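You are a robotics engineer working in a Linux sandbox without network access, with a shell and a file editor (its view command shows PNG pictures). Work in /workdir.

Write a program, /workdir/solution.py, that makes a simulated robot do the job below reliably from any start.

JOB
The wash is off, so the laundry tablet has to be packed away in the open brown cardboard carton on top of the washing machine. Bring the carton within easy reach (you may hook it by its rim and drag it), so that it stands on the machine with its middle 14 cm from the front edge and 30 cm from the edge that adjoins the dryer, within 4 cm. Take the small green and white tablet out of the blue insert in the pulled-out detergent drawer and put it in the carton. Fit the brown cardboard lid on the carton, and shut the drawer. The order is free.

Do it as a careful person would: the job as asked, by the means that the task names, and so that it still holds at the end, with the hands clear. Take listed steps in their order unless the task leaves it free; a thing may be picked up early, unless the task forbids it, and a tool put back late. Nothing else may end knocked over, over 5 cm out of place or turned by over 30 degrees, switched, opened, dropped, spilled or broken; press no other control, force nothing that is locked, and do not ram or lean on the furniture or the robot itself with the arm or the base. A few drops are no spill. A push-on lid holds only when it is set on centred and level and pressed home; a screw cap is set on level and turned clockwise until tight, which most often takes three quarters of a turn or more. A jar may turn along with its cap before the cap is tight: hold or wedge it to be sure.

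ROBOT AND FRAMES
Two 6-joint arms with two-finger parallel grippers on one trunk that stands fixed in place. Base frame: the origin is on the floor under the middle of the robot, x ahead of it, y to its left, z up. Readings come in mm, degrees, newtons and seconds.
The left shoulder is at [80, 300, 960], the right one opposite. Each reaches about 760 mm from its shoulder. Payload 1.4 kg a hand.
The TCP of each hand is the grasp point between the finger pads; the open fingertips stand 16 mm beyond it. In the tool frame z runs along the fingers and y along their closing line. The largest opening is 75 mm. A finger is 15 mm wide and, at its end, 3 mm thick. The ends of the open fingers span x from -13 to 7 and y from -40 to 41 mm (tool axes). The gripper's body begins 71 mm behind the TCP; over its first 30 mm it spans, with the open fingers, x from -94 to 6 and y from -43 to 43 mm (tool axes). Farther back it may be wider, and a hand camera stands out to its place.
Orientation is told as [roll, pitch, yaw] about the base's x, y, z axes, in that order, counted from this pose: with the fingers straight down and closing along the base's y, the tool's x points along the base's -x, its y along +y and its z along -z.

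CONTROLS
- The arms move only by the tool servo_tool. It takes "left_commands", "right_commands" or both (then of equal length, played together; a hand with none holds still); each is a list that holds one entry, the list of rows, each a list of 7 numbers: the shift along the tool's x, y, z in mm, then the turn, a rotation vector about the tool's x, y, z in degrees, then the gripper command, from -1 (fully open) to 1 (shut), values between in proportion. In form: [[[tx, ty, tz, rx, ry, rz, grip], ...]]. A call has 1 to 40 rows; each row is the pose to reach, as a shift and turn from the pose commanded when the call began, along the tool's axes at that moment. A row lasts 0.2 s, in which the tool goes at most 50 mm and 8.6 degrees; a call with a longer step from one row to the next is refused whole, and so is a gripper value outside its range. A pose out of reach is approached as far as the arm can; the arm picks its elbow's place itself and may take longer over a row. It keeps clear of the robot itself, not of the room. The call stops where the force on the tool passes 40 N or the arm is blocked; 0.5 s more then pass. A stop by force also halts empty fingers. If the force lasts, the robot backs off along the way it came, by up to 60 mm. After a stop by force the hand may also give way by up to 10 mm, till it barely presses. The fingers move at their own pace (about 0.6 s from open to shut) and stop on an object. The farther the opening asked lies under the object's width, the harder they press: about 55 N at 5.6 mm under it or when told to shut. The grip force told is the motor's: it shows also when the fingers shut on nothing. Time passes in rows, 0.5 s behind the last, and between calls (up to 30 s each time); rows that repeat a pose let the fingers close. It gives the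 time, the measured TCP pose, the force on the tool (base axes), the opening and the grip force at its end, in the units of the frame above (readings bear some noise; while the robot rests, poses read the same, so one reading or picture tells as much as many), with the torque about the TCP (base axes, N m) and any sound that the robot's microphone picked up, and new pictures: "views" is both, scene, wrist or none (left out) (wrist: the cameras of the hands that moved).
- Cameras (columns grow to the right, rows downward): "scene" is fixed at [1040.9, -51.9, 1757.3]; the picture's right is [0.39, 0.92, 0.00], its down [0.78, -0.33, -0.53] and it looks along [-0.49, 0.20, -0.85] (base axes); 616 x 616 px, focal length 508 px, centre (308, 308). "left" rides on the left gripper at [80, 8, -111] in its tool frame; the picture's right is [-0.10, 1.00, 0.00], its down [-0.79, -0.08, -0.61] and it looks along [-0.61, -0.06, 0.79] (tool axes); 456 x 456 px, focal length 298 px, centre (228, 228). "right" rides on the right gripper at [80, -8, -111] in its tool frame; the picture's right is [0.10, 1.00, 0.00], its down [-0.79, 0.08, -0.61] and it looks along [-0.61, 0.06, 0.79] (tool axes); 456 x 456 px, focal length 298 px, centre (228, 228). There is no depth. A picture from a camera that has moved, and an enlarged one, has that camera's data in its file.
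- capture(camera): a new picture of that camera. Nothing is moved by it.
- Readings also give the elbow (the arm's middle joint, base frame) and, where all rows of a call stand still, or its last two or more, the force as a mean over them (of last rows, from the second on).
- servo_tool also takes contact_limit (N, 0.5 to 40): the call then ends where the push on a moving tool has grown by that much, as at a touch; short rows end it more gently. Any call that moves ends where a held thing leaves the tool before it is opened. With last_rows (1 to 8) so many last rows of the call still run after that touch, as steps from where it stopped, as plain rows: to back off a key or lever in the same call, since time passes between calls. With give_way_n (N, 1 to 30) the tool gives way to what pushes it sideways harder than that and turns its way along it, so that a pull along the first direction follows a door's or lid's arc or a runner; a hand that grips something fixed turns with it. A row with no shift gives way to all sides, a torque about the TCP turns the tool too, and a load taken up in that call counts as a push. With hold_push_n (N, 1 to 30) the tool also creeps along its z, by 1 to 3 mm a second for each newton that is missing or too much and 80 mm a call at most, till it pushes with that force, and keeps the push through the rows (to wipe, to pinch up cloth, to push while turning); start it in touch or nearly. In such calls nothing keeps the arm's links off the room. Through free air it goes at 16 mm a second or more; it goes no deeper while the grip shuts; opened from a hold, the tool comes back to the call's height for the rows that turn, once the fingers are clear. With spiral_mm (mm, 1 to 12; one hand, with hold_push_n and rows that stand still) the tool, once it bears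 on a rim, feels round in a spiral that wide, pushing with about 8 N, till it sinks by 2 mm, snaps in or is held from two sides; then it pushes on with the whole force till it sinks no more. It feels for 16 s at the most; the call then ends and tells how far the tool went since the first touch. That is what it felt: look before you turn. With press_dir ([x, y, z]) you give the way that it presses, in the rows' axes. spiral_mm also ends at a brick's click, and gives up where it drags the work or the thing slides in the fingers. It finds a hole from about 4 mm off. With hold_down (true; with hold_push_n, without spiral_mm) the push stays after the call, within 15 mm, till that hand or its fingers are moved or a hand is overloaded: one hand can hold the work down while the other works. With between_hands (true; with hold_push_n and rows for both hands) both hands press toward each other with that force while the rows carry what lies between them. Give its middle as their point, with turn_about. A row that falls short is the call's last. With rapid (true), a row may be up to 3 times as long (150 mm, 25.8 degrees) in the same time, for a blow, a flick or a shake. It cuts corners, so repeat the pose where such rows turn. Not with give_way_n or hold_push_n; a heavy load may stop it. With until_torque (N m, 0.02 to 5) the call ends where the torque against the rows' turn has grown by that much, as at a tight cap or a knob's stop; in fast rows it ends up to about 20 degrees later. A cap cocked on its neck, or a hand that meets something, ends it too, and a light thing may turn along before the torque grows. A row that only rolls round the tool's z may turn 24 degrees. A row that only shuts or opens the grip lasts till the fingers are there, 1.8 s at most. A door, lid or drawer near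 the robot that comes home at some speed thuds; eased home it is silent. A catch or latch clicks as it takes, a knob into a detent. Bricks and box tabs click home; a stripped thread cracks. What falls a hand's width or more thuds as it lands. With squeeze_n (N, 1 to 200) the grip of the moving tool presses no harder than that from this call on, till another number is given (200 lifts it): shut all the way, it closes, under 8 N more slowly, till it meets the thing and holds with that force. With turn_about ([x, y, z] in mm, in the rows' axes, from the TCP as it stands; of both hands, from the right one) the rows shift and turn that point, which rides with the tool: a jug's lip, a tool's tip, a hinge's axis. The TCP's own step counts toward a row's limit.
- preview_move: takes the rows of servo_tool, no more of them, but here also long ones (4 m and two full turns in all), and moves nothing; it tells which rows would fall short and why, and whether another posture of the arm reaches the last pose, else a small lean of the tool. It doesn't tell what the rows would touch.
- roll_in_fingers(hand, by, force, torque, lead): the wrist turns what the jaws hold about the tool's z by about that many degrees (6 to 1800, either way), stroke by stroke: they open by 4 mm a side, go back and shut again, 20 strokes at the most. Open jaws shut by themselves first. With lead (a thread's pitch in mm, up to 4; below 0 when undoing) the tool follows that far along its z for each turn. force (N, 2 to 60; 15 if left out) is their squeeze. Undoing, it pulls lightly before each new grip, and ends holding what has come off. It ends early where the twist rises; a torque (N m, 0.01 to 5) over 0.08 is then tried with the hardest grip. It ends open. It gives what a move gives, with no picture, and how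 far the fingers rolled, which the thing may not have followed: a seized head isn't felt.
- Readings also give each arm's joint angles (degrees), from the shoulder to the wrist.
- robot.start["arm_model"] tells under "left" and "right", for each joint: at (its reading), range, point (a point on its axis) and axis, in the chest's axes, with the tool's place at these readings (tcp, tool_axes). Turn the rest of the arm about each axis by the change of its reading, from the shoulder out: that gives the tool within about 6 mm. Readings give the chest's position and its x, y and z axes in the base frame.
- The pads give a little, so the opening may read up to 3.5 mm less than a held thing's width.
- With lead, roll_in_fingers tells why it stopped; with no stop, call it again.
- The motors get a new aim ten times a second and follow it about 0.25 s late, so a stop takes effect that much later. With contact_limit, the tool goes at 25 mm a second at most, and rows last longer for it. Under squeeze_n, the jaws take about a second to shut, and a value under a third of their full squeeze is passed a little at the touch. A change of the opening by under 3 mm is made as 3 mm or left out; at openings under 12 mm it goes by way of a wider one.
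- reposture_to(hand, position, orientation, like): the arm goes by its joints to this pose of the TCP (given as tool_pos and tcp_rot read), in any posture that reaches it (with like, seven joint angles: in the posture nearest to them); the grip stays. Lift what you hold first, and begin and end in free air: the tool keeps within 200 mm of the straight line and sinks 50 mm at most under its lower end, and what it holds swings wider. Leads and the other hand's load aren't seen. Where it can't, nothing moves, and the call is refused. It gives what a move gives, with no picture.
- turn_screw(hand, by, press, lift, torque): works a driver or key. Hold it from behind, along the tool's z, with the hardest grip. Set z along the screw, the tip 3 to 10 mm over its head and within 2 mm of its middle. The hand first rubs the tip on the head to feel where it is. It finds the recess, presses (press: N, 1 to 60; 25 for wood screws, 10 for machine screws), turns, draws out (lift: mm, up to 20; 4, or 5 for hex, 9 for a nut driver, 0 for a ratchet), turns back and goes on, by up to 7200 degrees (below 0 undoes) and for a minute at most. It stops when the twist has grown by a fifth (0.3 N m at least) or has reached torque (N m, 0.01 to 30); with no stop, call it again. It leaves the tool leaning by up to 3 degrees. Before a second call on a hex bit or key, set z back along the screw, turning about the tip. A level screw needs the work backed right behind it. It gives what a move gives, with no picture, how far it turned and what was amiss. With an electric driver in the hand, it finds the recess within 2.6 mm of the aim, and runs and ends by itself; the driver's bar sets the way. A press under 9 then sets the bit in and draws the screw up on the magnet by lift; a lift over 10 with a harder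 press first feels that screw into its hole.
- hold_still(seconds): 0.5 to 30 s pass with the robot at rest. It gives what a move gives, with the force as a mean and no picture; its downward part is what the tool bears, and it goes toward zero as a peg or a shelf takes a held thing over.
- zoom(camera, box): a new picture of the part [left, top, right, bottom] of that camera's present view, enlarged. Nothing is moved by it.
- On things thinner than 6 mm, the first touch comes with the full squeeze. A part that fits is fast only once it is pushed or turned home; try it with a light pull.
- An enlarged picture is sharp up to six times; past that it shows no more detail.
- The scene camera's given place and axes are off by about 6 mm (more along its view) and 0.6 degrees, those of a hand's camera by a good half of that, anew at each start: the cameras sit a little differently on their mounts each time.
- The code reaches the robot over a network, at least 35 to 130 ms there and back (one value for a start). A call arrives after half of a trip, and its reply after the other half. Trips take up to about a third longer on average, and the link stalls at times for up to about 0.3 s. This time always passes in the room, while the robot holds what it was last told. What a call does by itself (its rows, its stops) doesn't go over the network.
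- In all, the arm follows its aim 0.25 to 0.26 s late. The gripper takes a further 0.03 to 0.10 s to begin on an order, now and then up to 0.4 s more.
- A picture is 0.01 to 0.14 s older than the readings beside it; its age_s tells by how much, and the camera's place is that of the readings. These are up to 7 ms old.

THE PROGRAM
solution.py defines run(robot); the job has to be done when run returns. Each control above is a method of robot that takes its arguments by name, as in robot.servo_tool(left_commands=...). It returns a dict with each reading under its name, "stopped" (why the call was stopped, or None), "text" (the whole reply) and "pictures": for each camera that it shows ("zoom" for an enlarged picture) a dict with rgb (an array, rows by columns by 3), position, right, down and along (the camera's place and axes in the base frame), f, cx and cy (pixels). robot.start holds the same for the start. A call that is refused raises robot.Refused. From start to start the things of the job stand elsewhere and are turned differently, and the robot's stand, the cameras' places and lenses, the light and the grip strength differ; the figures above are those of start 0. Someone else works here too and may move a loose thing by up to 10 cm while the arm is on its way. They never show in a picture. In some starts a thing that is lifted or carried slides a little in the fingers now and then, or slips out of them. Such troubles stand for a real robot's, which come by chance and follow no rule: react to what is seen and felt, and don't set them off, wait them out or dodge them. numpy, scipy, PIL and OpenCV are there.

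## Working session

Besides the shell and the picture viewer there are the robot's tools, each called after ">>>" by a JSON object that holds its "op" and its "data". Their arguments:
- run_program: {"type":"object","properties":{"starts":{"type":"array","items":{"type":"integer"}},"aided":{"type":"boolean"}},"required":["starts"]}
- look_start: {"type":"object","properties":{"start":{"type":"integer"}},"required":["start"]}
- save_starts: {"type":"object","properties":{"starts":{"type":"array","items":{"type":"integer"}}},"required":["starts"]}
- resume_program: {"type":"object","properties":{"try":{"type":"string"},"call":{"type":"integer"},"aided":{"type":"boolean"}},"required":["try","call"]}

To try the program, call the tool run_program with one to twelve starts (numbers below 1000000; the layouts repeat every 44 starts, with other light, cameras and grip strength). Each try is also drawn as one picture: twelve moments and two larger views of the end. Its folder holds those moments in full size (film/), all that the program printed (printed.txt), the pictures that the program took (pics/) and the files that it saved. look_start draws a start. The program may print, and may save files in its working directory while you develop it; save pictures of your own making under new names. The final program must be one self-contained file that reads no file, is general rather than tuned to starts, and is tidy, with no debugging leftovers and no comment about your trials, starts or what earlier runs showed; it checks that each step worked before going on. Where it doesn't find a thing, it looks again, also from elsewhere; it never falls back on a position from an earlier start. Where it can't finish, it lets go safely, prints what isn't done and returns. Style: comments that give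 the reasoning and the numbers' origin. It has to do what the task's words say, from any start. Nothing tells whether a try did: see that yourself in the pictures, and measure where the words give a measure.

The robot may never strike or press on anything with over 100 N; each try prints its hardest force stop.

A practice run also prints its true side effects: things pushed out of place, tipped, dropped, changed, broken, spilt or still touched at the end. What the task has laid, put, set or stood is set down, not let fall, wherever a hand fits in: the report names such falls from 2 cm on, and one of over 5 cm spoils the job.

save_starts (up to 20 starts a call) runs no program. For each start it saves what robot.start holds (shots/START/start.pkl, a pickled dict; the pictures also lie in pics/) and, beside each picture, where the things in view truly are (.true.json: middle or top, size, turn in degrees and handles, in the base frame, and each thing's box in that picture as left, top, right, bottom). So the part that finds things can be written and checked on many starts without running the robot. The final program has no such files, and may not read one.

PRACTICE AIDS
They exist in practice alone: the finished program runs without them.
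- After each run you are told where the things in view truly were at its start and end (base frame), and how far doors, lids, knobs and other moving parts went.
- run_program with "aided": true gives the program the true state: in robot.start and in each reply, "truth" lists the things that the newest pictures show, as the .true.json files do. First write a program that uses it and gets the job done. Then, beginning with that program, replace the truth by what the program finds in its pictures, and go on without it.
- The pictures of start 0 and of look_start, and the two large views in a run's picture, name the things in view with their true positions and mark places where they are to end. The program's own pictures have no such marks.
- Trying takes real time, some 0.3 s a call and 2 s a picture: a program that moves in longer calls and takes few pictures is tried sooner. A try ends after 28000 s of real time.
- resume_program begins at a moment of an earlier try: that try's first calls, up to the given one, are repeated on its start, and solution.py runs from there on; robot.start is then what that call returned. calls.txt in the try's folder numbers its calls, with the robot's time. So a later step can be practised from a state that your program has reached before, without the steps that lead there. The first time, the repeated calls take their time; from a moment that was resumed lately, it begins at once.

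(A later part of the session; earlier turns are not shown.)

```bash
cd /workdir; cat src/50_scene.py
```

```text
# ---------------------------------------------------------------- what stands where

FLAT_SPREAD = (8, 8, 1.5, 0.3, 0.3, 4)      # how far off a thing on the machine's top may be
SLID_SPREAD = (12, 12, 1.5, 0.3, 0.3, 7)    # one that has just been slid
INSERT_SPREAD = (8, 8, 0.3, 0.1, 0.1, 4)    # the insert, which lies loose in the drawer
FREE_SPREAD = (9, 9, 9, 4, 4, 4)            # one on the carton
HELD_SPREAD = (8, 8, 8, 6, 6, 4)            # one in the hand, about its grasp
ARM_SPREAD = (8, 8, 8, 2.5, 2.5, 2.5)       # and the hand itself, from where it is read
SURE = 0.75                                 # share of the edges in sight that a true fit has


def levelled(pose, size):
    return standing(*pose[:2, 3], TOP + size[2] / 2, yaw_of(pose))


def displacement(a, b):
    """How far a box's corner has gone at the most between two poses."""
    return norm(placed(a, corners(LID)) - placed(b, corners(LID))).max()


class Scene:
    """Finds the things and keeps their poses in the base frame."""

    def __init__(self, link, arms):
        self.link, self.arms = link, arms
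        self.camera_error, self.mounts = np.zeros(6), {}
        self.picture = self.overview = self.white = None
        self.machine = self.carton = self.lid = self.soap = self.insert = self.tablet = None
        self.drawer_out, self.packed = DRAWER_TRAVEL, False

    # -- pictures

    def view(self, picture):
        view = View(picture, self.camera_error, self.white)
        for arm in self.arms.values():
            view.hide_balls(*arm.balls())
        return view

    def wide_view(self):
        self.picture = self.link.call("capture", camera="scene")["pictures"]["scene"]
        self.overview = self.view(self.picture)
        return self.overview

    def close_view(self, point, radius):
        """An enlarged picture of what lies within a radius of a point."""
        whole = self.overview
        size = whole.cover.shape[0]
        side = int(np.clip(2 * radius * whole.focal / whole.depth(point), size / 6, size))
        left, top = (int(np.clip(c - side / 2, 0, size - side)) for c in whole.pixels(point))
        reply = self.link.call("zoom", camera="scene", box=[left, top, left + side, top + side])
        return self.view(reply["pictures"]["zoom"])

    def hand_view(self, arm):
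        """The first picture, taken with the fingers open and empty, tells how the camera sits."""
        view = View(self.link.call("capture", camera=arm.hand)["pictures"][arm.hand])
        if arm.hand not in self.mounts:
            self.mounts[arm.hand] = find_mount(view, arm.pose, arm.opening)
        view.camera = arm.pose @ self.mounts[arm.hand]
        balls = hand_balls(arm.opening)
        view.hide_balls(placed(arm.pose, balls[:, :3]), balls[:, 3] - 3)
        return view

    def hidden(self, centres, radii, points):
        """The share of the points that balls (..., n, 3) hide from the scene camera."""
        rays = points - self.overview.eye
        lengths = norm(rays)
        centres = centres - self.overview.eye
        along = centres @ np.swapaxes(rays / lengths[..., None], -1, -2)
        covers = (norm(centres)[..., None] ** 2 - along ** 2 < (radii[:, None] + 6) ** 2)
        return (covers & (along < lengths[..., None, :])).any(-2).mean(-1)

    # -- finding

    def find_box(self, view, size, beside=(), hiding=()):
        """A box that stands on the machine beside others, and maybe behind some; or None."""
        others = [*beside, *hiding]
        fits = []
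        for strict in (1.0, 0.6, 0.35):
            fits += [fit_box(view, pose, size, FLAT_SPREAD, others)
                     for pose in search_box(view, self.machine, size, others, strict)]
            fits = [fit for fit in fits if fit[2] > 0.3 and all(footprint_gap(fit[0], size, *box) > -12 for box in beside)]
            pose, support, _ = max(fits, key=lambda fit: fit[1] * fit[2] ** 0.3, default=(None, 0, 0))
            if support >= SURE:
                return pose
        # A third of the first box's outline may be lost against the other one, tan on tan.
        return pose if support >= SURE - 0.17 and not others else None

    def locate(self):
        """Finds the machine and trues the camera; tells whether that worked."""
        self.camera_error = np.zeros(6)
        view = self.wide_view()
        machine = find_machine(view)
        if machine is None:
            return False
        self.machine = machine
        x, y = combinations(np.linspace(LEFT + 20, RIGHT - 20, 30), np.linspace(FRONT + 40, BACK - 20, 30))
        spots = view.pixels(placed(machine, np.stack([x, y, 0 * x + TOP], -1)))
        colours = np.stack([sample(np.float32(self.picture["rgb"][..., i]), spots) for i in range(3)], -1)
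        self.white = np.median(colours[sample(view.bright, spots) > 0.8], 0)
        view, boxes = self.view(self.picture), []
        for size in (CARTON, LID):
            pose = self.find_box(view, size, boxes)
            if pose is not None:
                spot = view.on_level(view.pixels(pose[:3, 3]), TOP + size[2] / 2)
                boxes.append((standing(*spot, yaw_of(pose)), size))
        self.camera_error, self.machine = calibrate(view, machine, boxes)
        self.overview = self.view(self.picture)
        self.insert = self.machine @ shift(z=INSERT_RIM - INSERT[2] / 2)
        return True

    def sight_boxes(self):
        """Carton and lid, anywhere on the machine's top; None for one that isn't found."""
        carton = self.find_box(self.overview, CARTON)
        return carton, self.find_box(self.overview, LID, [] if carton is None else [(carton, CARTON)])

    def sight_soap(self):
        """Notes the soap, to keep clear of it; out of sight, it stays where it was seen."""
        for patch in blobs(cv2.GaussianBlur(self.overview.lime, (0, 0), 1.5) > 0.09):
            spots = self.overview.on_level(patch, TOP + 0.7 * SOAP[2])
            (x, y), (length, width), yaw = cv2.minAreaRect(np.float32(spots[:, :2]))
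            if 1200 < length * width < 12000 and self.inset(np.array([x, y, TOP])) > -100:
                self.soap = standing(x, y, TOP + SOAP[2] / 2, yaw), np.array([length, width, SOAP[2]])
                break

    def survey(self):
        """Finds the things in the whole picture and measures them in enlarged ones."""
        self.wide_view()
        self.sight_soap()
        # What held before is tried first, since a shut carton may pass for an open one.
        attempts = (self.find_covered, self.find_apart) if self.covered else (self.find_apart, self.find_covered)
        if not any(attempt() for attempt in attempts):
            raise Unseen("the carton and the lid aren't both to be seen")

    def find_apart(self):
        """Measures carton and lid where each stands on the machine; tells whether they do."""
        rough_carton, rough_lid = self.sight_boxes()
        if rough_carton is None or rough_lid is None:
            return False
        carton = self.measure(rough_carton, CARTON, FLAT_SPREAD, [(rough_lid, LID)])
        lid = self.measure(rough_lid, LID, FLAT_SPREAD, [(rough_carton, CARTON)])
        if lid is None:                     # it may have tipped over an edge
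            lid = self.measure(rough_lid, LID, FREE_SPREAD, [(rough_carton, CARTON)])
        if carton is None or lid is None:
            return False
        self.carton, self.lid = levelled(carton, CARTON), levelled(lid, LID)
        return True

    def find_covered(self):
        guesses = search_box(self.overview, self.machine, CARTON, strict=0.6)[:2]
        return self.measure_covered(guesses + ([] if self.carton is None else [self.carton]))

    def measure_covered(self, guesses):
        """Measures a lid on the carton, seated or askew, and the carton by what shows below it."""
        if not guesses:
            return False
        view = self.close_view(guesses[0][:3, 3] + [0, 0, 20], 195)
        lid = self.fit_on_top(view, guesses)
        if lid is None:
            return False
        carton, support, _ = max((fit_box(view, guess, CARTON, FLAT_SPREAD, [(lid, LID)])
                                  for guess in [*guesses, levelled(lid, CARTON)]), key=lambda fit: fit[1])
        if support >= SURE - 0.15:
            self.carton, self.lid = levelled(carton, CARTON), lid
        return support >= SURE - 0.15

    def fit_on_top(self, view, cartons):
        """The lid's pose, tried from all the ways it may lie on a carton that stands about there."""
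        ways = np.stack(combinations((0, -1, 1), (0, -1, 1), (0,)), -1)
        starts = [*askew(SKIRT * ways, 17 * ways), *askew(SKIRT * ways[1:], 40 * ways[1:]), shift(z=SKIRT) @ SEAT]
        fits = [fit_box(view, carton @ start, LID, FREE_SPREAD, behind=[(carton, CARTON)])
                for carton in cartons for start in starts]
        x, y = combinations(*(np.linspace(-0.42, 0.42, 12) * side for side in LID[:2]))
        for lid, support, _ in sorted(fits, key=lambda fit: -fit[1]):
            # An open carton has nearly the outline of a shut one, but a dark inside.
            spots = placed(lid, np.stack([x, y, 0 * x + LID[2] / 2], -1))
            face = sample(view.bright, view.pixels(spots[view.shows(spots)]))
            if support >= SURE and len(face) and np.percentile(face, 10) > 0.7 * np.percentile(face, 90):
                return lid
        return None

    @property
    def covered(self):
        return self.lid is not None and self.lid[2, 3] > RIM - 2 * LID[2]

    def low_sides(self):
        """The carton's sides toward which the lid slopes; a skirt on the rim makes 7 degrees or more."""
        normal = (inverse(self.carton) @ self.lid)[:3, 2]
        return [np.sign(normal[i]) * np.eye(3)[i] for i in (0, 1) if abs(normal[i]) > np.sin(np.radians(3.3))]

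    @property
    def seated(self):
        return self.covered and not self.low_sides() and self.lid[2, 3] < (self.carton @ SEAT)[2, 3] + SKIRT / 2

    def measure(self, guess, size, spread, others=(), behind=()):
        """A box's pose from an enlarged picture: None if it isn't there, the guess if it is hidden."""
        pose, support, share = fit_box(self.close_view(guess[:3, 3], 165), guess, size, spread, others, behind)
        if share < 0.15:
            return guess
        return pose if support >= SURE - 0.05 else None

    def measure_held(self, tool, held, **around):
        """The lid in a hand that holds it about so; its skirt's foot and top edge are easily mixed up."""
        guess = tool @ held
        pose, support = fit_box_loosely(self.close_view(guess[:3, 3], 165), guess, LID, HELD_SPREAD,
                                        inverse(held)[:3, 3], np.outer((0, -12, 12), (0, 0, 1)), **around)
        if support < SURE - 0.05:
            raise Setback("the lid isn't to be seen in the hand")
        return pose

    def shape(self, thing):
        """A thing as a box to be fitted: its pose, its size, its outline's look, and what may lie behind."""
        if thing == "tablet":               # its green half, less the round edges, is bluer than its ground
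            return self.tablet @ shift(z=TABLET[2] / 4), TABLET * [1, 1, 0.5] - 1.2, BLUE_EDGE, []
        return {"carton": (self.carton, CARTON, TAN_EDGE, [(self.lid, LID)]),
                "lid": (self.lid, LID, TAN_EDGE, [(self.carton, CARTON)]),
                "insert": (self.insert, INSERT, BLUE_EDGE, []),
                "drawer": (*self.drawer_blocks(self.drawer_out)[0], BRIGHT_EDGE, [])}[thing]

    def hand_error(self, arm, view, thing, point):
        """How far beside a point on a thing the hand has to aim to meet it; also trues the view.

        The hand's camera shares the error of the arm's readings, up to 20 mm at the fingertips, so
        it sees the thing where the readings have to go.  An unsure fit gives no correction.
        """
        pose, size, look, behind = self.shape(thing)
        pivot = placed(inverse(pose) @ arm.pose, [[0, 0, -HAND_LENGTH / 2]])[0]
        steps = 11 * np.array([(0, 0), (1, 0), (-1, 0), (0, 1), (0, -1)]) @ view.camera[:3, :2].T
        # The lid has a dark seam just under its top edge, so only its outline is trusted.
        seen, support = fit_box_loosely(view, pose, size, ARM_SPREAD, pivot, steps,
                                        look=look, behind=behind, creases=thing != "lid")
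        error = seen @ inverse(pose) if support > 0.5 else np.eye(4)
        print("fix", thing, round(support, 2), (placed(seen @ inverse(pose), [point])[0] - point).round())
        view.camera = inverse(error) @ view.camera
        return placed(error, [point])[0] - point

    def stands_still(self, thing):
        """Someone else works here, so carton and lid are looked at again just before they are touched."""
        if thing not in ("carton", "lid"):
            return True
        pose, size, _, near = self.shape(thing)
        now = self.measure(pose, size, FLAT_SPREAD, *(((), near) if self.covered else (near, ())))
        return now is not None and displacement(now, pose) < 12

    def find_carton(self, lid=None):
        """Finds the carton anew while a hand is at work, maybe with the lid in it."""
        lid = [(self.lid if lid is None else lid, LID)]
        found = self.find_box(self.wide_view(), CARTON, hiding=lid)
        found = None if found is None else self.measure(found, CARTON, FLAT_SPREAD, lid)
        if found is None:
            raise Unseen("the carton isn't to be seen any more")
        self.carton = levelled(found, CARTON)

    def follow_lid(self, step):
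        """Measures the lid after a finger has slid by that step on it; tells whether it was found."""
        if self.covered:
            return self.measure_covered([moved(share * step) @ self.carton for share in (0.7, 1, 0.3)])
        self.lid = moved(0.95 * step) @ self.lid
        now = self.measure(self.lid, LID, SLID_SPREAD, [(self.carton, CARTON)])
        if now is not None:
            self.lid = levelled(now, LID)
        return now is not None

    def sight_tablet(self, view, least=0.25):
        """The tablet's pose, on whatever it lies on, if a patch matches it that well."""
        green, blue = (cv2.GaussianBlur(image / (view.bright + 0.15), (0, 0), 1.5) for image in (view.green, view.blue))
        surfaces = ((TOP + LID[2], self.on_lid), (TOP, self.on_top), (INSERT_FLOOR, self.in_drawer))
        fits = [fit_tablet(view, patch, floor) for patch in blobs(green > 0.17) for floor, holds in surfaces
                if holds(view.on_level(patch.mean(0), floor + TABLET[2]) - [0, 0, TABLET[2]])]
        if not (self.packed or any(match > least for _, match in fits)):
            # Fallen back upside down, it shows as white in the blue, where no rim or panel is in the way.
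            inside = view.outline(self.insert @ shift(z=INSERT[2] / 2), (INSERT - 16) * [1, 1, 0]) & (view.cover > 1e5)
            for pose, size in (self.drawer_blocks(self.drawer_out)[0], self.body):
                inside &= ~view.outline(pose, size + 8)
            fits = [fit_tablet(view, patch, INSERT_FLOOR) for patch in blobs(inside & (blue < 0.12))]
            fits = [(pose @ turn("x", 180), match) for pose, match in fits if match > 0.25]
        pose, match = max(fits, key=lambda fit: fit[1], default=(None, 0))
        return pose if match > least else None

    def find_tablet(self):
        """Looks all over the machine, then closely; a tablet out of sight stays where it was seen."""
        seen = self.sight_tablet(self.overview)
        if seen is not None or not self.packed:
            view = self.close_view((self.insert if seen is None else seen)[:3, 3], 100)
            closer = self.sight_tablet(view)
            seen = seen if closer is None else closer
            insert, support, _ = fit_box(view, self.insert, INSERT, INSERT_SPREAD, self.drawer_blocks(self.drawer_out)[:1],
                                         look=BLUE_EDGE)
            if support >= SURE - 0.15:      # its round corners bear nothing out
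                self.insert = standing(*insert[:2, 3], self.insert[2, 3], yaw_of(insert))
        self.note_tablet(seen)

    def check_drawer(self):
        """A drawer whose blue insert still shows isn't shut."""
        y = np.arange(-INSERT_HALF, FRONT, 5.0)
        spots = placed(self.machine, np.stack([0 * y, y, 0 * y + INSERT_RIM], -1))
        blue = sample(cv2.GaussianBlur(self.overview.blue, (0, 0), 1.5), self.overview.pixels(spots)) > 0.09
        if blue.sum() > 2:
            self.drawer_out = max(self.drawer_out, DRAWER_TRAVEL - INSERT_HALF - y[blue].min())

    def note_tablet(self, seen):
        if seen is not None:
            self.tablet = seen
            self.packed = (np.abs((inverse(self.carton) @ seen)[:3, 3]) < CARTON / 2).all()

    # -- places

    def local(self, points):
        return placed(inverse(self.machine), np.reshape(points, (-1, 3))).reshape(np.shape(points))

    def inset(self, points):
        """How far points lie within the machine's flat top, seen from above."""
        x, y = np.moveaxis(self.local(points)[..., :2], -1, 0)
        return np.min([x - LEFT, RIGHT - x, y - SHOULDER, BACK - y], 0)

    def on_top(self, point):
        return self.inset(point) > 0

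    def on_lid(self, point):
        return self.lid is not None and distance_to([(self.lid, LID)], point[None])[0] < 3

    def in_drawer(self, point):
        x, y, _ = self.local(point)
        return abs(x) < PANEL_HALF and PANEL_FACE < y < FRONT

    def footing(self, poses, size, load=(0.0, 0.0)):
        """How far an upright box may be out of place before a load on it tips it off the top.

        The load must lie within the part of the outline that the top bears.  That part shrinks at
        a stroke when a side slips over an edge, so it is tried on smaller tops too.
        """
        run = np.linspace(-0.5, 0.5, 25)
        ring = np.array([p for t in run for p in ((t, -0.5, 0), (t, 0.5, 0), (-0.5, t, 0), (0.5, t, 0))]) * size
        ways = np.radians(np.arange(0, 360, 7.5))
        reach = np.float32((ring[:, :2] - load) @ np.array([np.cos(ways), np.sin(ways)]))
        inset = self.inset(placed(poses, ring))[..., None]
        return np.min([less + np.maximum(np.where(inset > less, reach, -100).max(-2).min(-1), 0)
                       for less in (0, 8, 16, 24)], 0)

    def way(self, start, end, size, other):
        """Poses that take a box over the top past another and the small things, straight or in a bow."""
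        loose = self.tablet is not None and not self.packed and self.tablet[2, 3] < TOP + TABLET[2]
        tablet = (self.tablet, TABLET) if loose and self.on_top(self.tablet[:3, 3]) else None
        run = np.linspace(0, 1, 11)
        step = end[:3, 3] - start[:3, 3]
        aside = np.cross([0, 0, 1], step) / max(norm(step), 1)
        yaws = yaw_of(start) + run * wrapped(yaw_of(end) - yaw_of(start))
        for bow in (0, 35, -35, 70, -70, 120, -120):
            spots = start[:3, 3] + np.outer(run, step) + np.outer(4 * bow * run * (1 - run), aside)
            poses = standing(*spots.T, yaws)
            margins = [WALL - 10 - self.local(placed(poses, corners(size)))[..., 1].max(-1)]
            margins += [footprint_gap(poses, size, *box) - spare
                        for box, spare in ((other, 10), (self.soap, 18), (tablet, 35)) if box is not None]
            if all((margin >= min(0, margin[0] - 2)).all() for margin in margins):
                footing = self.footing(poses, size)
                if footing.min() >= min(30, footing[0] - 2, footing[-1] - 2):
                    return poses
        return None

    def off_goal(self, poses):
        return norm(self.local(poses[..., :3, 3])[..., :2] - GOAL)

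    @property
    def stage(self):
        """Where the open carton is to stand.  Fitting the lid pushes it on by about 14 mm, and a
        shut carton is far easier pushed than pulled, so this is short of the goal."""
        goal = placed(self.machine, [[*GOAL, TOP]])[0]
        toward = min((arm_base(hand) - goal for hand in HANDS), key=norm) * [1, 1, 0]
        return goal + 14 * toward / norm(toward)

    def off_stage(self, poses):
        return norm(poses[..., :2, 3] - self.stage[:2])

    def beyond_goal(self, poses):
        """How far a thing would have to be pulled toward the robot."""
        goal = placed(self.machine, [[*GOAL, TOP]])[0]
        return (poses[..., :3, 3] - goal) @ (goal - self.stage) / norm(goal - self.stage)

    @property
    def body(self):
        return block((LEFT, FRONT, 0), (RIGHT, BACK, TOP), self.machine)

    def drawer_blocks(self, out):
        """The drawer's panel first, then its handle, tray and insert."""
        frame = self.machine @ shift(y=DRAWER_TRAVEL - out)
        parts = [block((-PANEL_HALF, PANEL_FACE, 740), (PANEL_HALF, PANEL_FACE + 13, PANEL_TOP), frame),
                 block((-43, PANEL_FACE - 32, 768), (43, PANEL_FACE, 782), frame)]
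        if out > 10:
            parts += [block((-80, PANEL_FACE, 720), (80, FRONT, INSERT_FLOOR - 2), frame),
                      *hollow(frame @ inverse(self.machine) @ self.insert, INSERT, 3)[:4]]
        return parts

    def blocks(self, arm, carton=True, lid=True, drawer=True):
        """All that an arm has to keep clear of."""
        other = next(a for a in self.arms.values() if a is not arm)
        base, shoulder = arm_base(arm.hand), arm_base(other.hand)
        found = [self.body,
                 block((RIGHT, FRONT - 25, 0), (RIGHT + 620, BACK, TOP), self.machine),     # dryer
                 block((100, FRONT - 30, 0), (RIGHT, FRONT, 803), self.machine),            # dial, keys, door
                 block((-2000, WALL, 0), (2000, WALL + 500, 2500), self.machine),
                 block(BEAM[0] - 12, BEAM[1] + 12),         # the robot itself keeps this far from it
                 block((-75, -30, 850), (-15, 30, 2000)),
                 block(base - [35, 35, 100], base + [35, 35, 20]),
                 block(shoulder - [60, 60, 100], shoulder + [80, 60, 110]),
                 *other.hull()]
        if self.soap is not None:
            found.append(self.soap)
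        if drawer:
            found += self.drawer_blocks(self.drawer_out)
        if carton and self.carton is not None:
            found += hollow(self.carton, CARTON, CARD)
        if lid and self.lid is not None:
            found.append((self.lid, LID))
        return found
```

```bash
cd /workdir; cat src/60_plan.py
```

```text
# ---------------------------------------------------------------- planning

# A plan for one hand: its cost, the arm, and the tool's poses in their order.
Plan = namedtuple("Plan", "cost arm poses")
NO_PLAN = Plan(np.inf, None, None)

WALL_GAP = 50.0                             # opening round the carton's wall: 24 mm a side
LID_GAP = 62.0                              # and round the lid's edge: 18 mm a side
LID_BITE = 19.0                             # how far the fingertips reach in under and over the lid
OVERHANG = 30.0                             # of the lid as it is laid on: the finger stays outside
NUDGE_GAP = 16.0                            # two tips, one over the other, can't both miss a skirt
STAND_OFF = 16.0                            # the fingertips may truly be this far ahead of their reading
NEAR_GOAL, GOOD_ENOUGH = 25.0, 32.0         # the rest of the 40 mm is for the errors of measuring
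NEAR_STAGE = 17.0
ROOMY = 16.0                                # a plan that costs less has about half its margins to spare


def cheapest(arm, paths, cost):
    if not cost.size:
        return NO_PLAN
    best = np.unravel_index(np.argmin(cost), cost.shape)
    return Plan(cost[best], arm, paths[best])


def cheapest_few(cost, most=None):
    """The places of the finite costs, the cheapest first."""
    return np.argsort(cost)[:np.isfinite(cost).sum()][:most]


def best_of(plans):
    return min(plans, key=lambda plan: plan.cost, default=NO_PLAN)


def backed(tools, back, up):
    return shift(z=up) @ tools @ shift(z=-back)


def tip_at(spots, axes, inset=0.0):
    """Tool poses that put the point inset mm behind the fingertips on the spots."""
    return moved(spots) @ axes @ shift(z=inset - TIP)


def off_axis(tools, point):
    """Degrees between a point and the axis of the hand's camera."""
    sight = placed(inverse(tools @ HAND_CAMERA), [point])[..., 0, :]
    return np.degrees(np.arccos(sight[..., 2] / norm(sight)))


def wall_grasps():
    """Pinches of the carton's walls in its frame, the TCP 13 mm under the rim, and their costs."""
    side, along, slant, roll = combinations((0, 90, 180, 270), np.linspace(-1, 1, 9), np.arange(21, 160, 6), (0, 180))
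    length, width = (np.where(side % 180, CARTON[1 - i], CARTON[i]) / 2 for i in (0, 1))
    grasps = (turn("z", side) @ shift(along * (length - 24), width - CARD / 2, CARTON[2] / 2 - 13)
              @ pointing(0, slant, roll))
    room = hand_room(grasps, hollow(np.eye(4), CARTON, CARD), WALL_GAP)
    cost = tight(room - 6, 12) + 2 * along ** 2 + np.abs(slant - 90) / 25
    return grasps[np.isfinite(cost)], cost[np.isfinite(cost)]


def lid_grasps():
    """Pinches of the lid's edge in its frame: the grasps, the way out through that edge, and costs."""
    edge, along, slant, roll = combinations((0, 90, 180, 270), (-1, -0.7, -0.35, 0, 0.35, 0.7, 1),
                                            np.arange(-45, 46, 15), (-90, 90))
    depth, length = (np.where(edge % 180, LID[1 - i], LID[i]) / 2 for i in (0, 1))
    frame = turn("z", edge)
    grasps = frame @ shift(depth, along * (length - 14)) @ pointing(180 + slant, 0, roll) @ shift(z=LID_BITE - TIP)
    out = frame[:, :3, 0].round()
    room = hand_room(askew(0 * out, OVERHANG * out) @ grasps, hollow(np.eye(4), CARTON, CARD), WIDEST)
    cost = (tight(room - 5, 6) + tight(hand_room(grasps, [(np.eye(4), LID)], LID[2], FINGERS) - 12, 10)
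            + (slant / 20) ** 2 + 2 * along ** 2 + 8 * along ** 4)
    good = np.isfinite(cost)
    return grasps[good], out[good], cost[good]


def lid_fittings(out):
    """The four ways (..., 4, stages, 4, 4) to lay on the lid held toward out, in the carton's frame.

    It leans to one side by more than the skirt's height and comes down 14 mm beyond that wall.
    It is drawn 8 mm past the touch, which pulls the carton square, and levelled while the pull
    goes on, so that the other skirt passes its wall.  The far skirt lies on the rim throughout.
    """
    lean, beyond, lift = np.array([(25, 14, 50), (25, 14, 7), (25, -8, 7), (0, -22, 1)]).T[..., None]
    out = out[..., None, None, :] * np.array([1, 1, -1, -1])[:, None, None]
    side = np.cross([0, 0, 1], out) * np.array([1, -1, 1, -1])[:, None, None]
    lids = askew(10 * out + lean * side, OVERHANG * out + beyond * side)
    return shift(z=lift[:, 0]) @ lids @ turn("z", np.array([[0], [0], [180], [180]]))


class Planner:
    """Searches hand poses and places for the things.  It moves nothing."""

    def __init__(self, scene, arms):
        self.scene, self.arms = scene, list(arms.values())
        self.wall_grasps, self.lid_grasps = wall_grasps(), lid_grasps()

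    def on_machine(self, x, y, height, yaw):
        """Upright poses at places in the machine's frame; the yaw counts in the base frame."""
        x, y = np.broadcast_arrays(x, y)
        return standing(*placed(self.scene.machine, np.stack([x, y, 0 * x + height], -1)).T, yaw)

    def rest(self, arm):
        """Folded poses clear of the work, those first that hide the least of it from the camera."""
        scene = self.scene
        swing, shoulder, elbow = combinations(np.arange(-100, 101, 20.0), (-50, -30, -10), (105, 130))
        joints = np.stack([swing, shoulder, elbow, 0 * swing + 70, 0 * swing, 0 * swing], -1)
        x, y, z = combinations(np.linspace(LEFT - 40, RIGHT - 40, 9), np.linspace(-40, BACK - 20, 9), (TOP - 40, RIM))
        work = placed(scene.machine, np.stack([x, y, z], -1))
        centres, radii = arm_balls(arm.hand, joints, WIDEST)
        # The other arm needs the room over the top and along its edges, up to a carried lid's height.
        room = block((LEFT - 80, -40, TOP - 40), (RIGHT, BACK - 100, RIM + 150), scene.machine)
        apart = (distance_to([room], centres) - radii).min(-1)
        cost = (200 * scene.hidden(centres, radii, work) + np.abs(swing) / 25 + np.maximum(80 - apart, 0) / 8
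                + tight(arm.clearance(joints, scene.blocks(arm), WIDEST) - 25, 30) + tight(joint_slack(joints), 30))
        return arm_frames(arm.hand, joints[cheapest_few(cost)])[3]

    # -- sliding and dragging

    def slide(self, way):
        """A shut fingertip on the lid, which is to go a way: its poses from pressing to lifting."""
        scene = self.scene
        x, y = combinations(np.linspace(-1, 1, 5) * (LID[0] / 2 - 22), np.linspace(-1, 1, 5) * (LID[1] / 2 - 20))
        borne = np.array([scene.footing(way[[0, len(way) // 2, -1]], LID, load).min() for load in zip(x, y)])
        spots, cost = np.stack([x, y, 0 * x + LID[2] / 2], -1), np.hypot(x, y) / 12 + tight(borne - 15, 25)
        if scene.covered and len(way) > 1:
            # Friction alone hardly moves the shut carton, so the tip had best hang over its trailing edge.
            back = (inverse(way[-1]) @ way[0])[:3, 3] * [1, 1, 0]
            rays = placed(turn("z", np.arange(-30, 31, 10)), [back / norm(back)])[:, 0]
            reach = np.abs(rays / (LID / 2 + 13))
            square = np.abs(back / norm(back))[np.argmax(reach, -1)]
            spots = np.vstack([spots, rays / reach.max(-1)[:, None] + [0, 0, LID[2] / 2 - 5]])
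            cost = np.append(cost + 100, np.abs(np.arange(-30, 31, 10)) / 4 + tight(square - 0.6, 0.4))
        spot, aside, dip, roll = combinations(cheapest_few(cost), (-25, 0, 25), (78, 65, 52, 40, 31, 24), (0, 90, -90))
        spots = np.swapaxes(placed(way, spots[spot]), 0, 1)
        cost = cost[spot] + ((78 - dip) / 14) ** 2 + np.abs(aside) / 25 + np.abs(roll) / 45
        plans = []
        for arm in self.arms:
            heading = bearing(arm.hand, spots[:, len(way) // 2]) + aside
            touch = tip_at(spots, pointing(heading, dip, roll)[:, None])
            paths = np.concatenate([shift(z=40) @ touch[:, :1], touch, shift(z=30) @ touch[:, -1:]], 1)
            bent = tip_at(spots[:, 0], pointing(heading, dip - 6, roll))        # the wrist gives as it presses
            above = hand_room(bent, [(way[0], LID)], 0, FINGER_ENDS)
            blocks = scene.blocks(arm, lid=False, carton=not scene.covered)
            plans.append(cheapest(arm, paths, cost + tight(above - 3, 10)
                                  + arm.rate(paths, blocks, 0, 12, skip=FINGER_ENDS)))
        return best_of(plans)

    def drag(self, way):
        """A pinch of the carton's wall that takes it a way: its poses from above it to above it."""
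        grasps, cost = self.wall_grasps
        held = way @ grasps[:, None]
        paths = np.concatenate([backed(held[:, :1], 40, 35), held, backed(held[:, -1:], 40, 35)], 1)
        return best_of(cheapest(arm, paths, cost + arm.rate(paths, self.scene.blocks(arm, carton=False), WALL_GAP, 12))
                       for arm in self.arms)

    # -- the tablet

    def peek(self, point):
        """A pose from which a hand's camera looks down on a point, as steeply as the arm allows."""
        plans = []
        for arm in self.arms:
            back, aside, height, dip, roll = combinations(np.arange(0, 201, 40), (-60, 0, 60), (170, 230, 290),
                                                          np.arange(30, 121, 15), (0, 60, -60, 100, -100))
            frame = moved(point) @ turn("z", bearing(arm.hand, point))
            tools = frame @ shift(-back, aside, height) @ pointing(0, dip, roll) @ moved(-HAND_CAMERA[:3, 3])
            low = placed(inverse(tools @ HAND_CAMERA), [point])[:, 0, 1] > 0        # where the fingers are in the way
            cost = 40 * np.hypot(back, aside) / height + tight(27 - off_axis(tools, point), 12) + height / 100 + 20 * low
            tools, cost = tools[np.isfinite(cost), None], cost[np.isfinite(cost)]
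            plans.append(cheapest(arm, tools, cost + arm.rate(tools, self.scene.blocks(arm), WIDEST, 25)))
        return best_of(plans)

    def pick_tablet(self, arm, tablet):
        """Above the tablet and round it, the tips 2 mm over the floor; with the width taken and the play."""
        scene = self.scene
        way, skew, dip, lean = combinations((0, 90, 180, 270), (-24, -12, 0, 12, 24), np.arange(40, 115, 6), (-12, 0, 12))
        size = np.abs(turn("z", -yaw_of(tablet)) @ tablet)[:3, :3] @ TABLET         # as it lies
        floor = tablet[2, 3] - size[2] / 2
        grasps = tip_at([*tablet[:2, 3], floor + 9], pointing(yaw_of(tablet) + way + skew, dip) @ turn("x", lean), 7)
        paths = np.stack([backed(grasps, 30, 35), backed(grasps, 12, 14), grasps], 1)
        cost = (skew / 12) ** 2 + (lean / 6) ** 2 + ((dip - 90) / 20) ** 2
        # The floor that the tablet lies on is meant to be neared, so the blocks end below it.
        blocks = [(pose @ shift(z=-12) if abs(pose[2, 3] + size[2] / 2 - floor) < 4 else pose, size)
                  for pose, size in scene.blocks(arm)]
        options = []
        for across, play in itertools.product((0, 1), (26, 20, 15)):
            chosen = way % 180 == 90 * (1 - across)
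            rating = arm.rate(paths[chosen], blocks, size[across] + play, 2) + (26 - play) ** 2 / 20
            options.append((cheapest(arm, paths[chosen], cost[chosen] + rating), size[across], play))
        return min(options, key=lambda option: option[0].cost)

    def put_tablet(self, arm, carton, gap, margin=0.0):
        """From above the rim down to the carton's floor.  Far out the hand has to come in flatter."""
        walls = hollow(carton, CARTON, CARD)[:4]
        x, y, aside, dip, roll = combinations(np.linspace(-60, 60, 7), np.linspace(-26, 26, 5), np.linspace(-30, 30, 5),
                                              (46, 52, 58, 65, 74, 84), np.linspace(-90, 90, 9))
        spots = placed(carton, np.stack([x, y, 0 * x + CARD + 18 - CARTON[2] / 2], -1))
        frames = moved(spots) @ turn("z", bearing(arm.hand, spots) + aside)
        ends = frames @ pointing(0, dip, roll) @ shift(z=7 - TIP)
        cost = arm.rate(ends[:, None], [], gap, 0, margin) + np.hypot(x, y) / 30 + np.abs(roll) / 45
        able = np.isfinite(cost)
        cost[able] += tight(hand_room(ends[able], walls, gap) - 8 - margin, 15)
        i, back, flatter = combinations(cheapest_few(cost, 40), (0, 25, 50), (0, 12, 24, 36))
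        up = np.linspace(1, 0, 5)[:, None]
        paths = np.swapaxes(frames[i] @ shift(-back * up, 0, 114 * up) @ pointing(0, dip[i] - flatter * up, roll[i])
                            @ shift(z=7 - TIP), 0, 1)
        cost = (cost[i] / 2 + flatter / 14 + tight(hand_room(paths, walls, gap).min(-1) - 8 - margin, 15)
                + arm.rate(paths, self.scene.blocks(arm, carton=False), gap, 10, margin, FINGER_ENDS))
        return cheapest(arm, paths, cost)

    def relay_tablet(self, pick, gap, other):
        """From above down to a free place on the machine's top where the other hand can take it."""
        scene, arm = self.scene, pick.arm
        x, y, yaw = combinations(np.arange(LEFT + 45, RIGHT - 40, 25), np.arange(SHOULDER + 45, 400, 25), np.arange(0, 360, 20))
        places = self.on_machine(x, y, TOP + TABLET[2] / 2, yaw)
        things = [(scene.carton, CARTON), (scene.lid, LID)] + [scene.soap] * (scene.soap is not None)
        cost = (tight(distance_to(things, places[:, :3, 3]) - 45, 40)
                + tight(640 - norm(places[:, :2, 3] - arm_base(other.hand)[:2]), 250))
        places, cost = places[np.isfinite(cost)], cost[np.isfinite(cost)]
        paths = shift(z=np.array([55, 25, 3])) @ (places @ inverse(scene.tablet) @ pick.poses[-1])[:, None]
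        cost += arm.rate(paths, scene.blocks(arm), gap, 10, skip=FINGERS)
        for i in cheapest_few(cost, 30):
            if self.pick_tablet(other, places[i])[0].cost < 25:
                return paths[i]
        return None

    def packing_way(self, pickers, relay=None):
        """A way for the carton to a place near its goal where the tablet can be set down in it."""
        scene = self.scene
        stage = scene.local(scene.stage)
        x, y, twist = combinations(stage[0] + np.arange(-224, 161, 32), stage[1] + np.arange(-64, 241, 32),
                                   (0, -30, 30, -60, 60))
        places = self.on_machine(x, y, TOP + CARTON[2] / 2, yaw_of(scene.carton) + twist)
        reach = np.min([norm(places[:, :2, 3] - arm_base(arm.hand)[:2]) for arm, _ in pickers], 0)
        cost = (np.minimum(scene.off_stage(places), 60) / 6 + scene.off_stage(places) / 60 + np.abs(twist) / 15
                + norm(places[:, :2, 3] - scene.carton[:2, 3]) / 60 + tight(640 - reach, 90)
                + tight(scene.footing(places, CARTON) - 40, 20)
                + tight(footprint_gap(places, CARTON, scene.lid, LID) - 15, 15))
        if relay is not None:
            cost += tight(footprint_gap(places, CARTON, relay[-1], 0 * TABLET) - 55, 20)
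        for i in cheapest_few(cost, 200):
            way = scene.way(scene.carton, places[i], CARTON, (scene.lid, LID))
            if (way is not None and any(self.put_tablet(arm, places[i], gap, 3).cost < ROOMY + 4 for arm, gap in pickers)
                    and np.isfinite(self.drag(way[:6]).cost)):
                return way
        return None

    def clearing_way(self):
        """A way for the lid to the machine's front left, where it leaves the carton room."""
        scene = self.scene
        x, y = combinations(np.arange(-60, 41, 20.0), np.arange(170, 300, 20.0))
        places = self.on_machine(x, y, TOP + LID[2] / 2, yaw_of(scene.lid))
        cost = x / 4 + y / 8 + tight(scene.footing(places, LID) - 35, 20)
        for i in cheapest_few(cost):
            if norm(places[i, :2, 3] - scene.lid[:2, 3]) < 30:
                break
            way = scene.way(scene.lid, places[i], LID, (scene.carton, CARTON))
            if way is not None and np.isfinite(self.slide(way[:6]).cost):
                return way
        return None

    # -- the drawer

    def push_drawer(self):
        """A shut fingertip on the panel, beside or over the handle: before it, on it, and home."""
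        scene = self.scene
        spot, aside, dip, roll = combinations(range(3), np.arange(-70, 71, 10), np.arange(0, 71, 10), np.arange(-90, 91, 30))
        x, z = np.array([(-64, 790), (0, 801), (64, 790)])[spot].T
        axes = pointing(90 + aside, dip, roll)
        home = scene.machine @ tip_at(np.stack([x, 0 * x + PANEL_FACE + DRAWER_TRAVEL, z], -1), axes)
        back = np.array([scene.drawer_out + 30, scene.drawer_out, scene.drawer_out / 2, 0])
        paths = moved(-back[:, None] * scene.machine[:3, 1]) @ home[:, None]
        # A push across the fingers bends the soft wrist, so they should point along the runners.
        cost = 40 * (1 - axes[:, 1, 2]) + np.abs(x) / 40 + np.abs(roll) / 90
        cost += tight(hand_room(home, scene.drawer_blocks(0)[1:], 0) - 3, 8)
        cost += tight(hand_room(home, [scene.body], 0, FINGER_ENDS) - 6, 15)
        paths, cost = paths[np.isfinite(cost)], cost[np.isfinite(cost)]
        return best_of(cheapest(arm, paths, cost + arm.rate(paths, scene.blocks(arm, drawer=False), 0, 6, skip=FINGER_ENDS))
                       for arm in self.arms)

    # -- the lid

    def lid_picks(self, arm, lids, margin):
        """For each place of the lid and each grasp: the poses to look from, before it, on it and lifted,
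        and a cost.  Till the hand's camera has looked, the lower finger stays above the machine."""
        grasps, _, cost = self.lid_grasps
        dips = np.array([3.0, 12.0])
        tools = shift(z=3) @ lids[:, None, None] @ grasps[:, None] @ turn("x", np.outer(grasps[:, 2, 1], dips))
        paths = np.stack([backed(tools, 50, 50), backed(tools, 45, 0), tools, backed(tools, 0, 85)], -3)
        rating = np.full(tools.shape[:3], np.inf)
        over = self.scene.inset((tools @ shift(z=TIP))[..., :3, 3]) < -8
        blocks = self.scene.blocks(arm, lid=False, carton=False)
        rating[over] = 2 * arm.rate(paths[over], blocks, LID_GAP, 3 + margin, margin)
        # The robot refuses to near its beam, and the hand's error may add 20 mm toward that.
        rating += dips / 4 + 2 * tight(hand_room(paths[..., 1:3, :, :], [block(*BEAM)], LID_GAP).min(-1) - 25, 30)
        best = np.argmin(rating, -1)
        return np.take_along_axis(paths, best[..., None, None, None, None], 2)[:, :, 0], rating.min(-1) + cost

    def nudge(self, carton, lid, out, length):
        """Fingertips that push the lid's skirt on one side in by a length: clear of it, close, and done."""
        along, aside, dip, roll = combinations((-0.25, 0, 0.25), np.arange(-165, 181, 15),
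                                               (4, 12, 22, 34, 48, 62, 76), (-90, 90))
        cost = 60 * along ** 2 + (dip / 28) ** 2
        # A lid that is turned on the carton is pushed toward the end that stands out.
        along = np.clip(along - 0.15 * wrapped(yaw_of(lid) - yaw_of(carton), 180), -0.7, 0.7)
        inward = -carton[:3, :3] @ out
        lid = lid @ turn("z", 180 * (lid[:3, 0] @ carton[:3, 0] < 0))
        spots = placed(lid, (out + along[:, None] * np.cross([0, 0, 1], out)) * LID / 2)
        axes = pointing(np.degrees(np.arctan2(inward[1], inward[0])) + aside, dip, roll)
        # Fingers that come from the side or from above touch with their flanks.
        askance = 1 - axes[:, :3, 2] @ inward
        touch = tip_at(spots - np.outer(10 * np.minimum(askance, 1), inward), axes)
        paths = moved(np.outer((-2 * STAND_OFF, -STAND_OFF, length), inward)) @ touch[:, None]
        cost += 12 * askance + tight(1.35 - askance, 0.3) + 15 * (off_axis(paths[:, 0], lid[:3, 3]) > 60)
        cost += tight(hand_room(touch, [(lid, LID), (carton, CARTON)], NUDGE_GAP, FINGER_ENDS) - 5, 10)
        paths, cost = paths[np.isfinite(cost)], cost[np.isfinite(cost)]
        return best_of(cheapest(arm, paths, cost + arm.rate(paths, self.scene.blocks(arm, carton=False, lid=False),
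                                                            NUDGE_GAP, 14)) for arm in self.arms)

    def seating_way(self, sides):
        """A way for the lid, still askew and taking the carton along, to where a low side can be reached."""
        scene = self.scene
        x, y = combinations(np.arange(-20, 280, 30.0), np.arange(160, 470, 30.0))
        places = self.on_machine(x, y, TOP + CARTON[2] / 2, yaw_of(scene.carton))
        on_carton, steps = inverse(scene.carton) @ scene.lid, (inverse(scene.carton) @ places)[:, :3, 3]
        # Moved toward a low side, the lid would slide off.
        cost = (norm(steps) / 20 + tight(scene.footing(places, CARTON) - 45, 20)
                + tight(0.3 * norm(steps) - (steps @ np.transpose(sides)).max(-1), 1))
        for i in cheapest_few(cost):
            cost[i] += min(self.nudge(places[i], places[i] @ on_carton, side, 20).cost for side in sides)
        ways = (scene.way(scene.carton, places[i], CARTON, None) for i in cheapest_few(cost))
        return next((way @ on_carton for way in ways if way is not None), None)

    def lay_lid(self, arm, grasp, carton):
        """The lid's poses while it is laid on, so that it can be pushed home; None if there are none."""
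        grasps, outs, _ = self.lid_grasps
        best, least = None, np.inf
        for lids in carton @ lid_fittings(outs[grasp]):
            cost = arm.rate((lids @ grasps[grasp])[None], self.scene.blocks(arm, carton=False, lid=False), LID[2], 6)[0]
            if cost < least:
                # The lid overhangs toward out, and at first also toward the side that it leans to.
                first, last = (inverse(carton) @ lids[[0, -1]])[:, :3, 3] * [1, 1, 0]
                side = ((first - last) / norm(first - last)).round()
                out = np.cross([0, 0, 1], side) * np.sign(np.cross([0, 0, 1], side) @ last)
                after = carton @ moved(-18 * side - 8 * out)
                home, spare = (self.nudge(after, after @ askew(SKIRT * way, OVERHANG * way), way, OVERHANG).cost
                               for way in (out, side))
                cost += home + min(spare / 2, 8) + self.scene.off_goal(after) / 4
            if cost < least:
                best, least = lids, cost
        return best

    def yielding_way(self, lid):
        """A way for the carton to the nearest place where it lets the lid pass to a pose."""
        scene = self.scene
        passage = scene.way(scene.lid, lid, LID, None)
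        if passage is None:
            return None
        x, y = combinations(np.arange(100, 361, 20.0), np.arange(160, 461, 20.0))
        places = self.on_machine(x, y, TOP + CARTON[2] / 2, yaw_of(scene.carton))
        cost = (norm(places[:, :2, 3] - scene.carton[:2, 3]) / 10 + tight(scene.footing(places, CARTON) - 40, 10)
                + tight(footprint_gap(passage[:, None], LID, places, CARTON).min(0) - 20, 15))
        ways = (scene.way(scene.carton, places[i], CARTON, (scene.lid, LID)) for i in cheapest_few(cost, 25))
        return next((way for way in ways if way is not None and np.isfinite(self.drag(way).cost)), None)

    def lid_plans(self):
        """Where lid and carton should stand for one grasp to take the lid up and put it on.

        Yields the pick and the two places, the cheapest first; a place is None where the thing
        can stay.  Places yet to be reached get wider margins, since they are reached only roughly.
        """
        scene = self.scene
        grasps, outs, _ = self.lid_grasps
        x, y = np.hstack([combinations(np.arange(-50, 151, 20.0), np.arange(124, 185, 10.0)),
                          combinations(np.arange(-77, -20, 10.0), np.arange(190, 460, 30.0))])
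        lids = self.on_machine(x, y, TOP + LID[2] / 2, yaw_of(scene.lid))
        # A slide of a few mm would be lost in the arm's softness.
        worthwhile = (scene.footing(lids, LID) >= 23) & (norm(lids[:, :2, 3] - scene.lid[:2, 3]) > 15)
        lids = np.concatenate([[scene.lid], lids[worthwhile]])
        lid_cost = 20 + norm(lids[:, :2, 3] - scene.lid[:2, 3]) / 60 + tight(scene.footing(lids, LID) - 21, 20)
        lid_cost += [25 * (scene.way(scene.lid, lid, LID, (scene.carton, CARTON)) is None) for lid in lids]
        lid_cost[0] = tight(scene.footing(scene.lid, LID) - 4, 1)
        # Failing all places at the stage, the lid is put on elsewhere and the shut carton moved.
        stage = scene.stage
        ring = [(0, 0), *itertools.product((10, 28, 56, 90, 130), range(0, 360, 60))]
        spot, twist = combinations(range(len(ring)), np.arange(-90, 90, 15.0))
        radius, way = np.array(ring)[spot].T
        spots = placed(moved(stage) @ turn("z", yaw_of(scene.machine) + way) @ shift(radius), [[0, 0, CARTON[2] / 2]])[:, 0]
        cartons = np.concatenate([[scene.carton], standing(*spots.T, yaw_of(scene.carton) + twist)])
        off = scene.off_stage(cartons)
        carton_cost = (np.append(0, 20 + np.abs(twist) / 8) + off / 4 + 45 * (off > NEAR_STAGE)
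                       + np.maximum(scene.beyond_goal(cartons), 0) + tight(scene.footing(cartons, CARTON) - 40, 10))
        apart = footprint_gap(lids[:, None], LID, cartons, CARTON) - 12
        apart[0, 0] += 8
        base = lid_cost[:, None] + carton_cost + tight(apart, 10)

        options = []
        for arm in self.arms:
            picks, pick_cost = (np.concatenate(parts) for parts in
                                zip(self.lid_picks(arm, lids[:1], 0), self.lid_picks(arm, lids[1:], 4)))
            useful = cheapest_few(pick_cost.min(0), 70)
            if not len(useful):
                continue
            paths = cartons[:, None, None, None] @ lid_fittings(outs[useful])[:, :, (0, 1, 3)] @ grasps[useful, None, None]
            slack = np.append(0, np.full(len(cartons) - 1, 6))[:, None, None]
            fit_cost = arm.rate(paths, [scene.body], LID[2], 8, slack).min(-1)
            total = pick_cost[:, None, useful] + fit_cost
            for i, j in np.argwhere(np.isfinite(base + total.min(-1))):
                g = useful[np.argmin(total[i, j])]
                options.append((Plan(base[i, j] + total[i, j].min(), arm, picks[i, g]), g, i, j))
        for pick, g, i, j in sorted(options, key=lambda option: option[0].cost):
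            yield pick, g, lids[i] if i else None, cartons[j] if j else None
```

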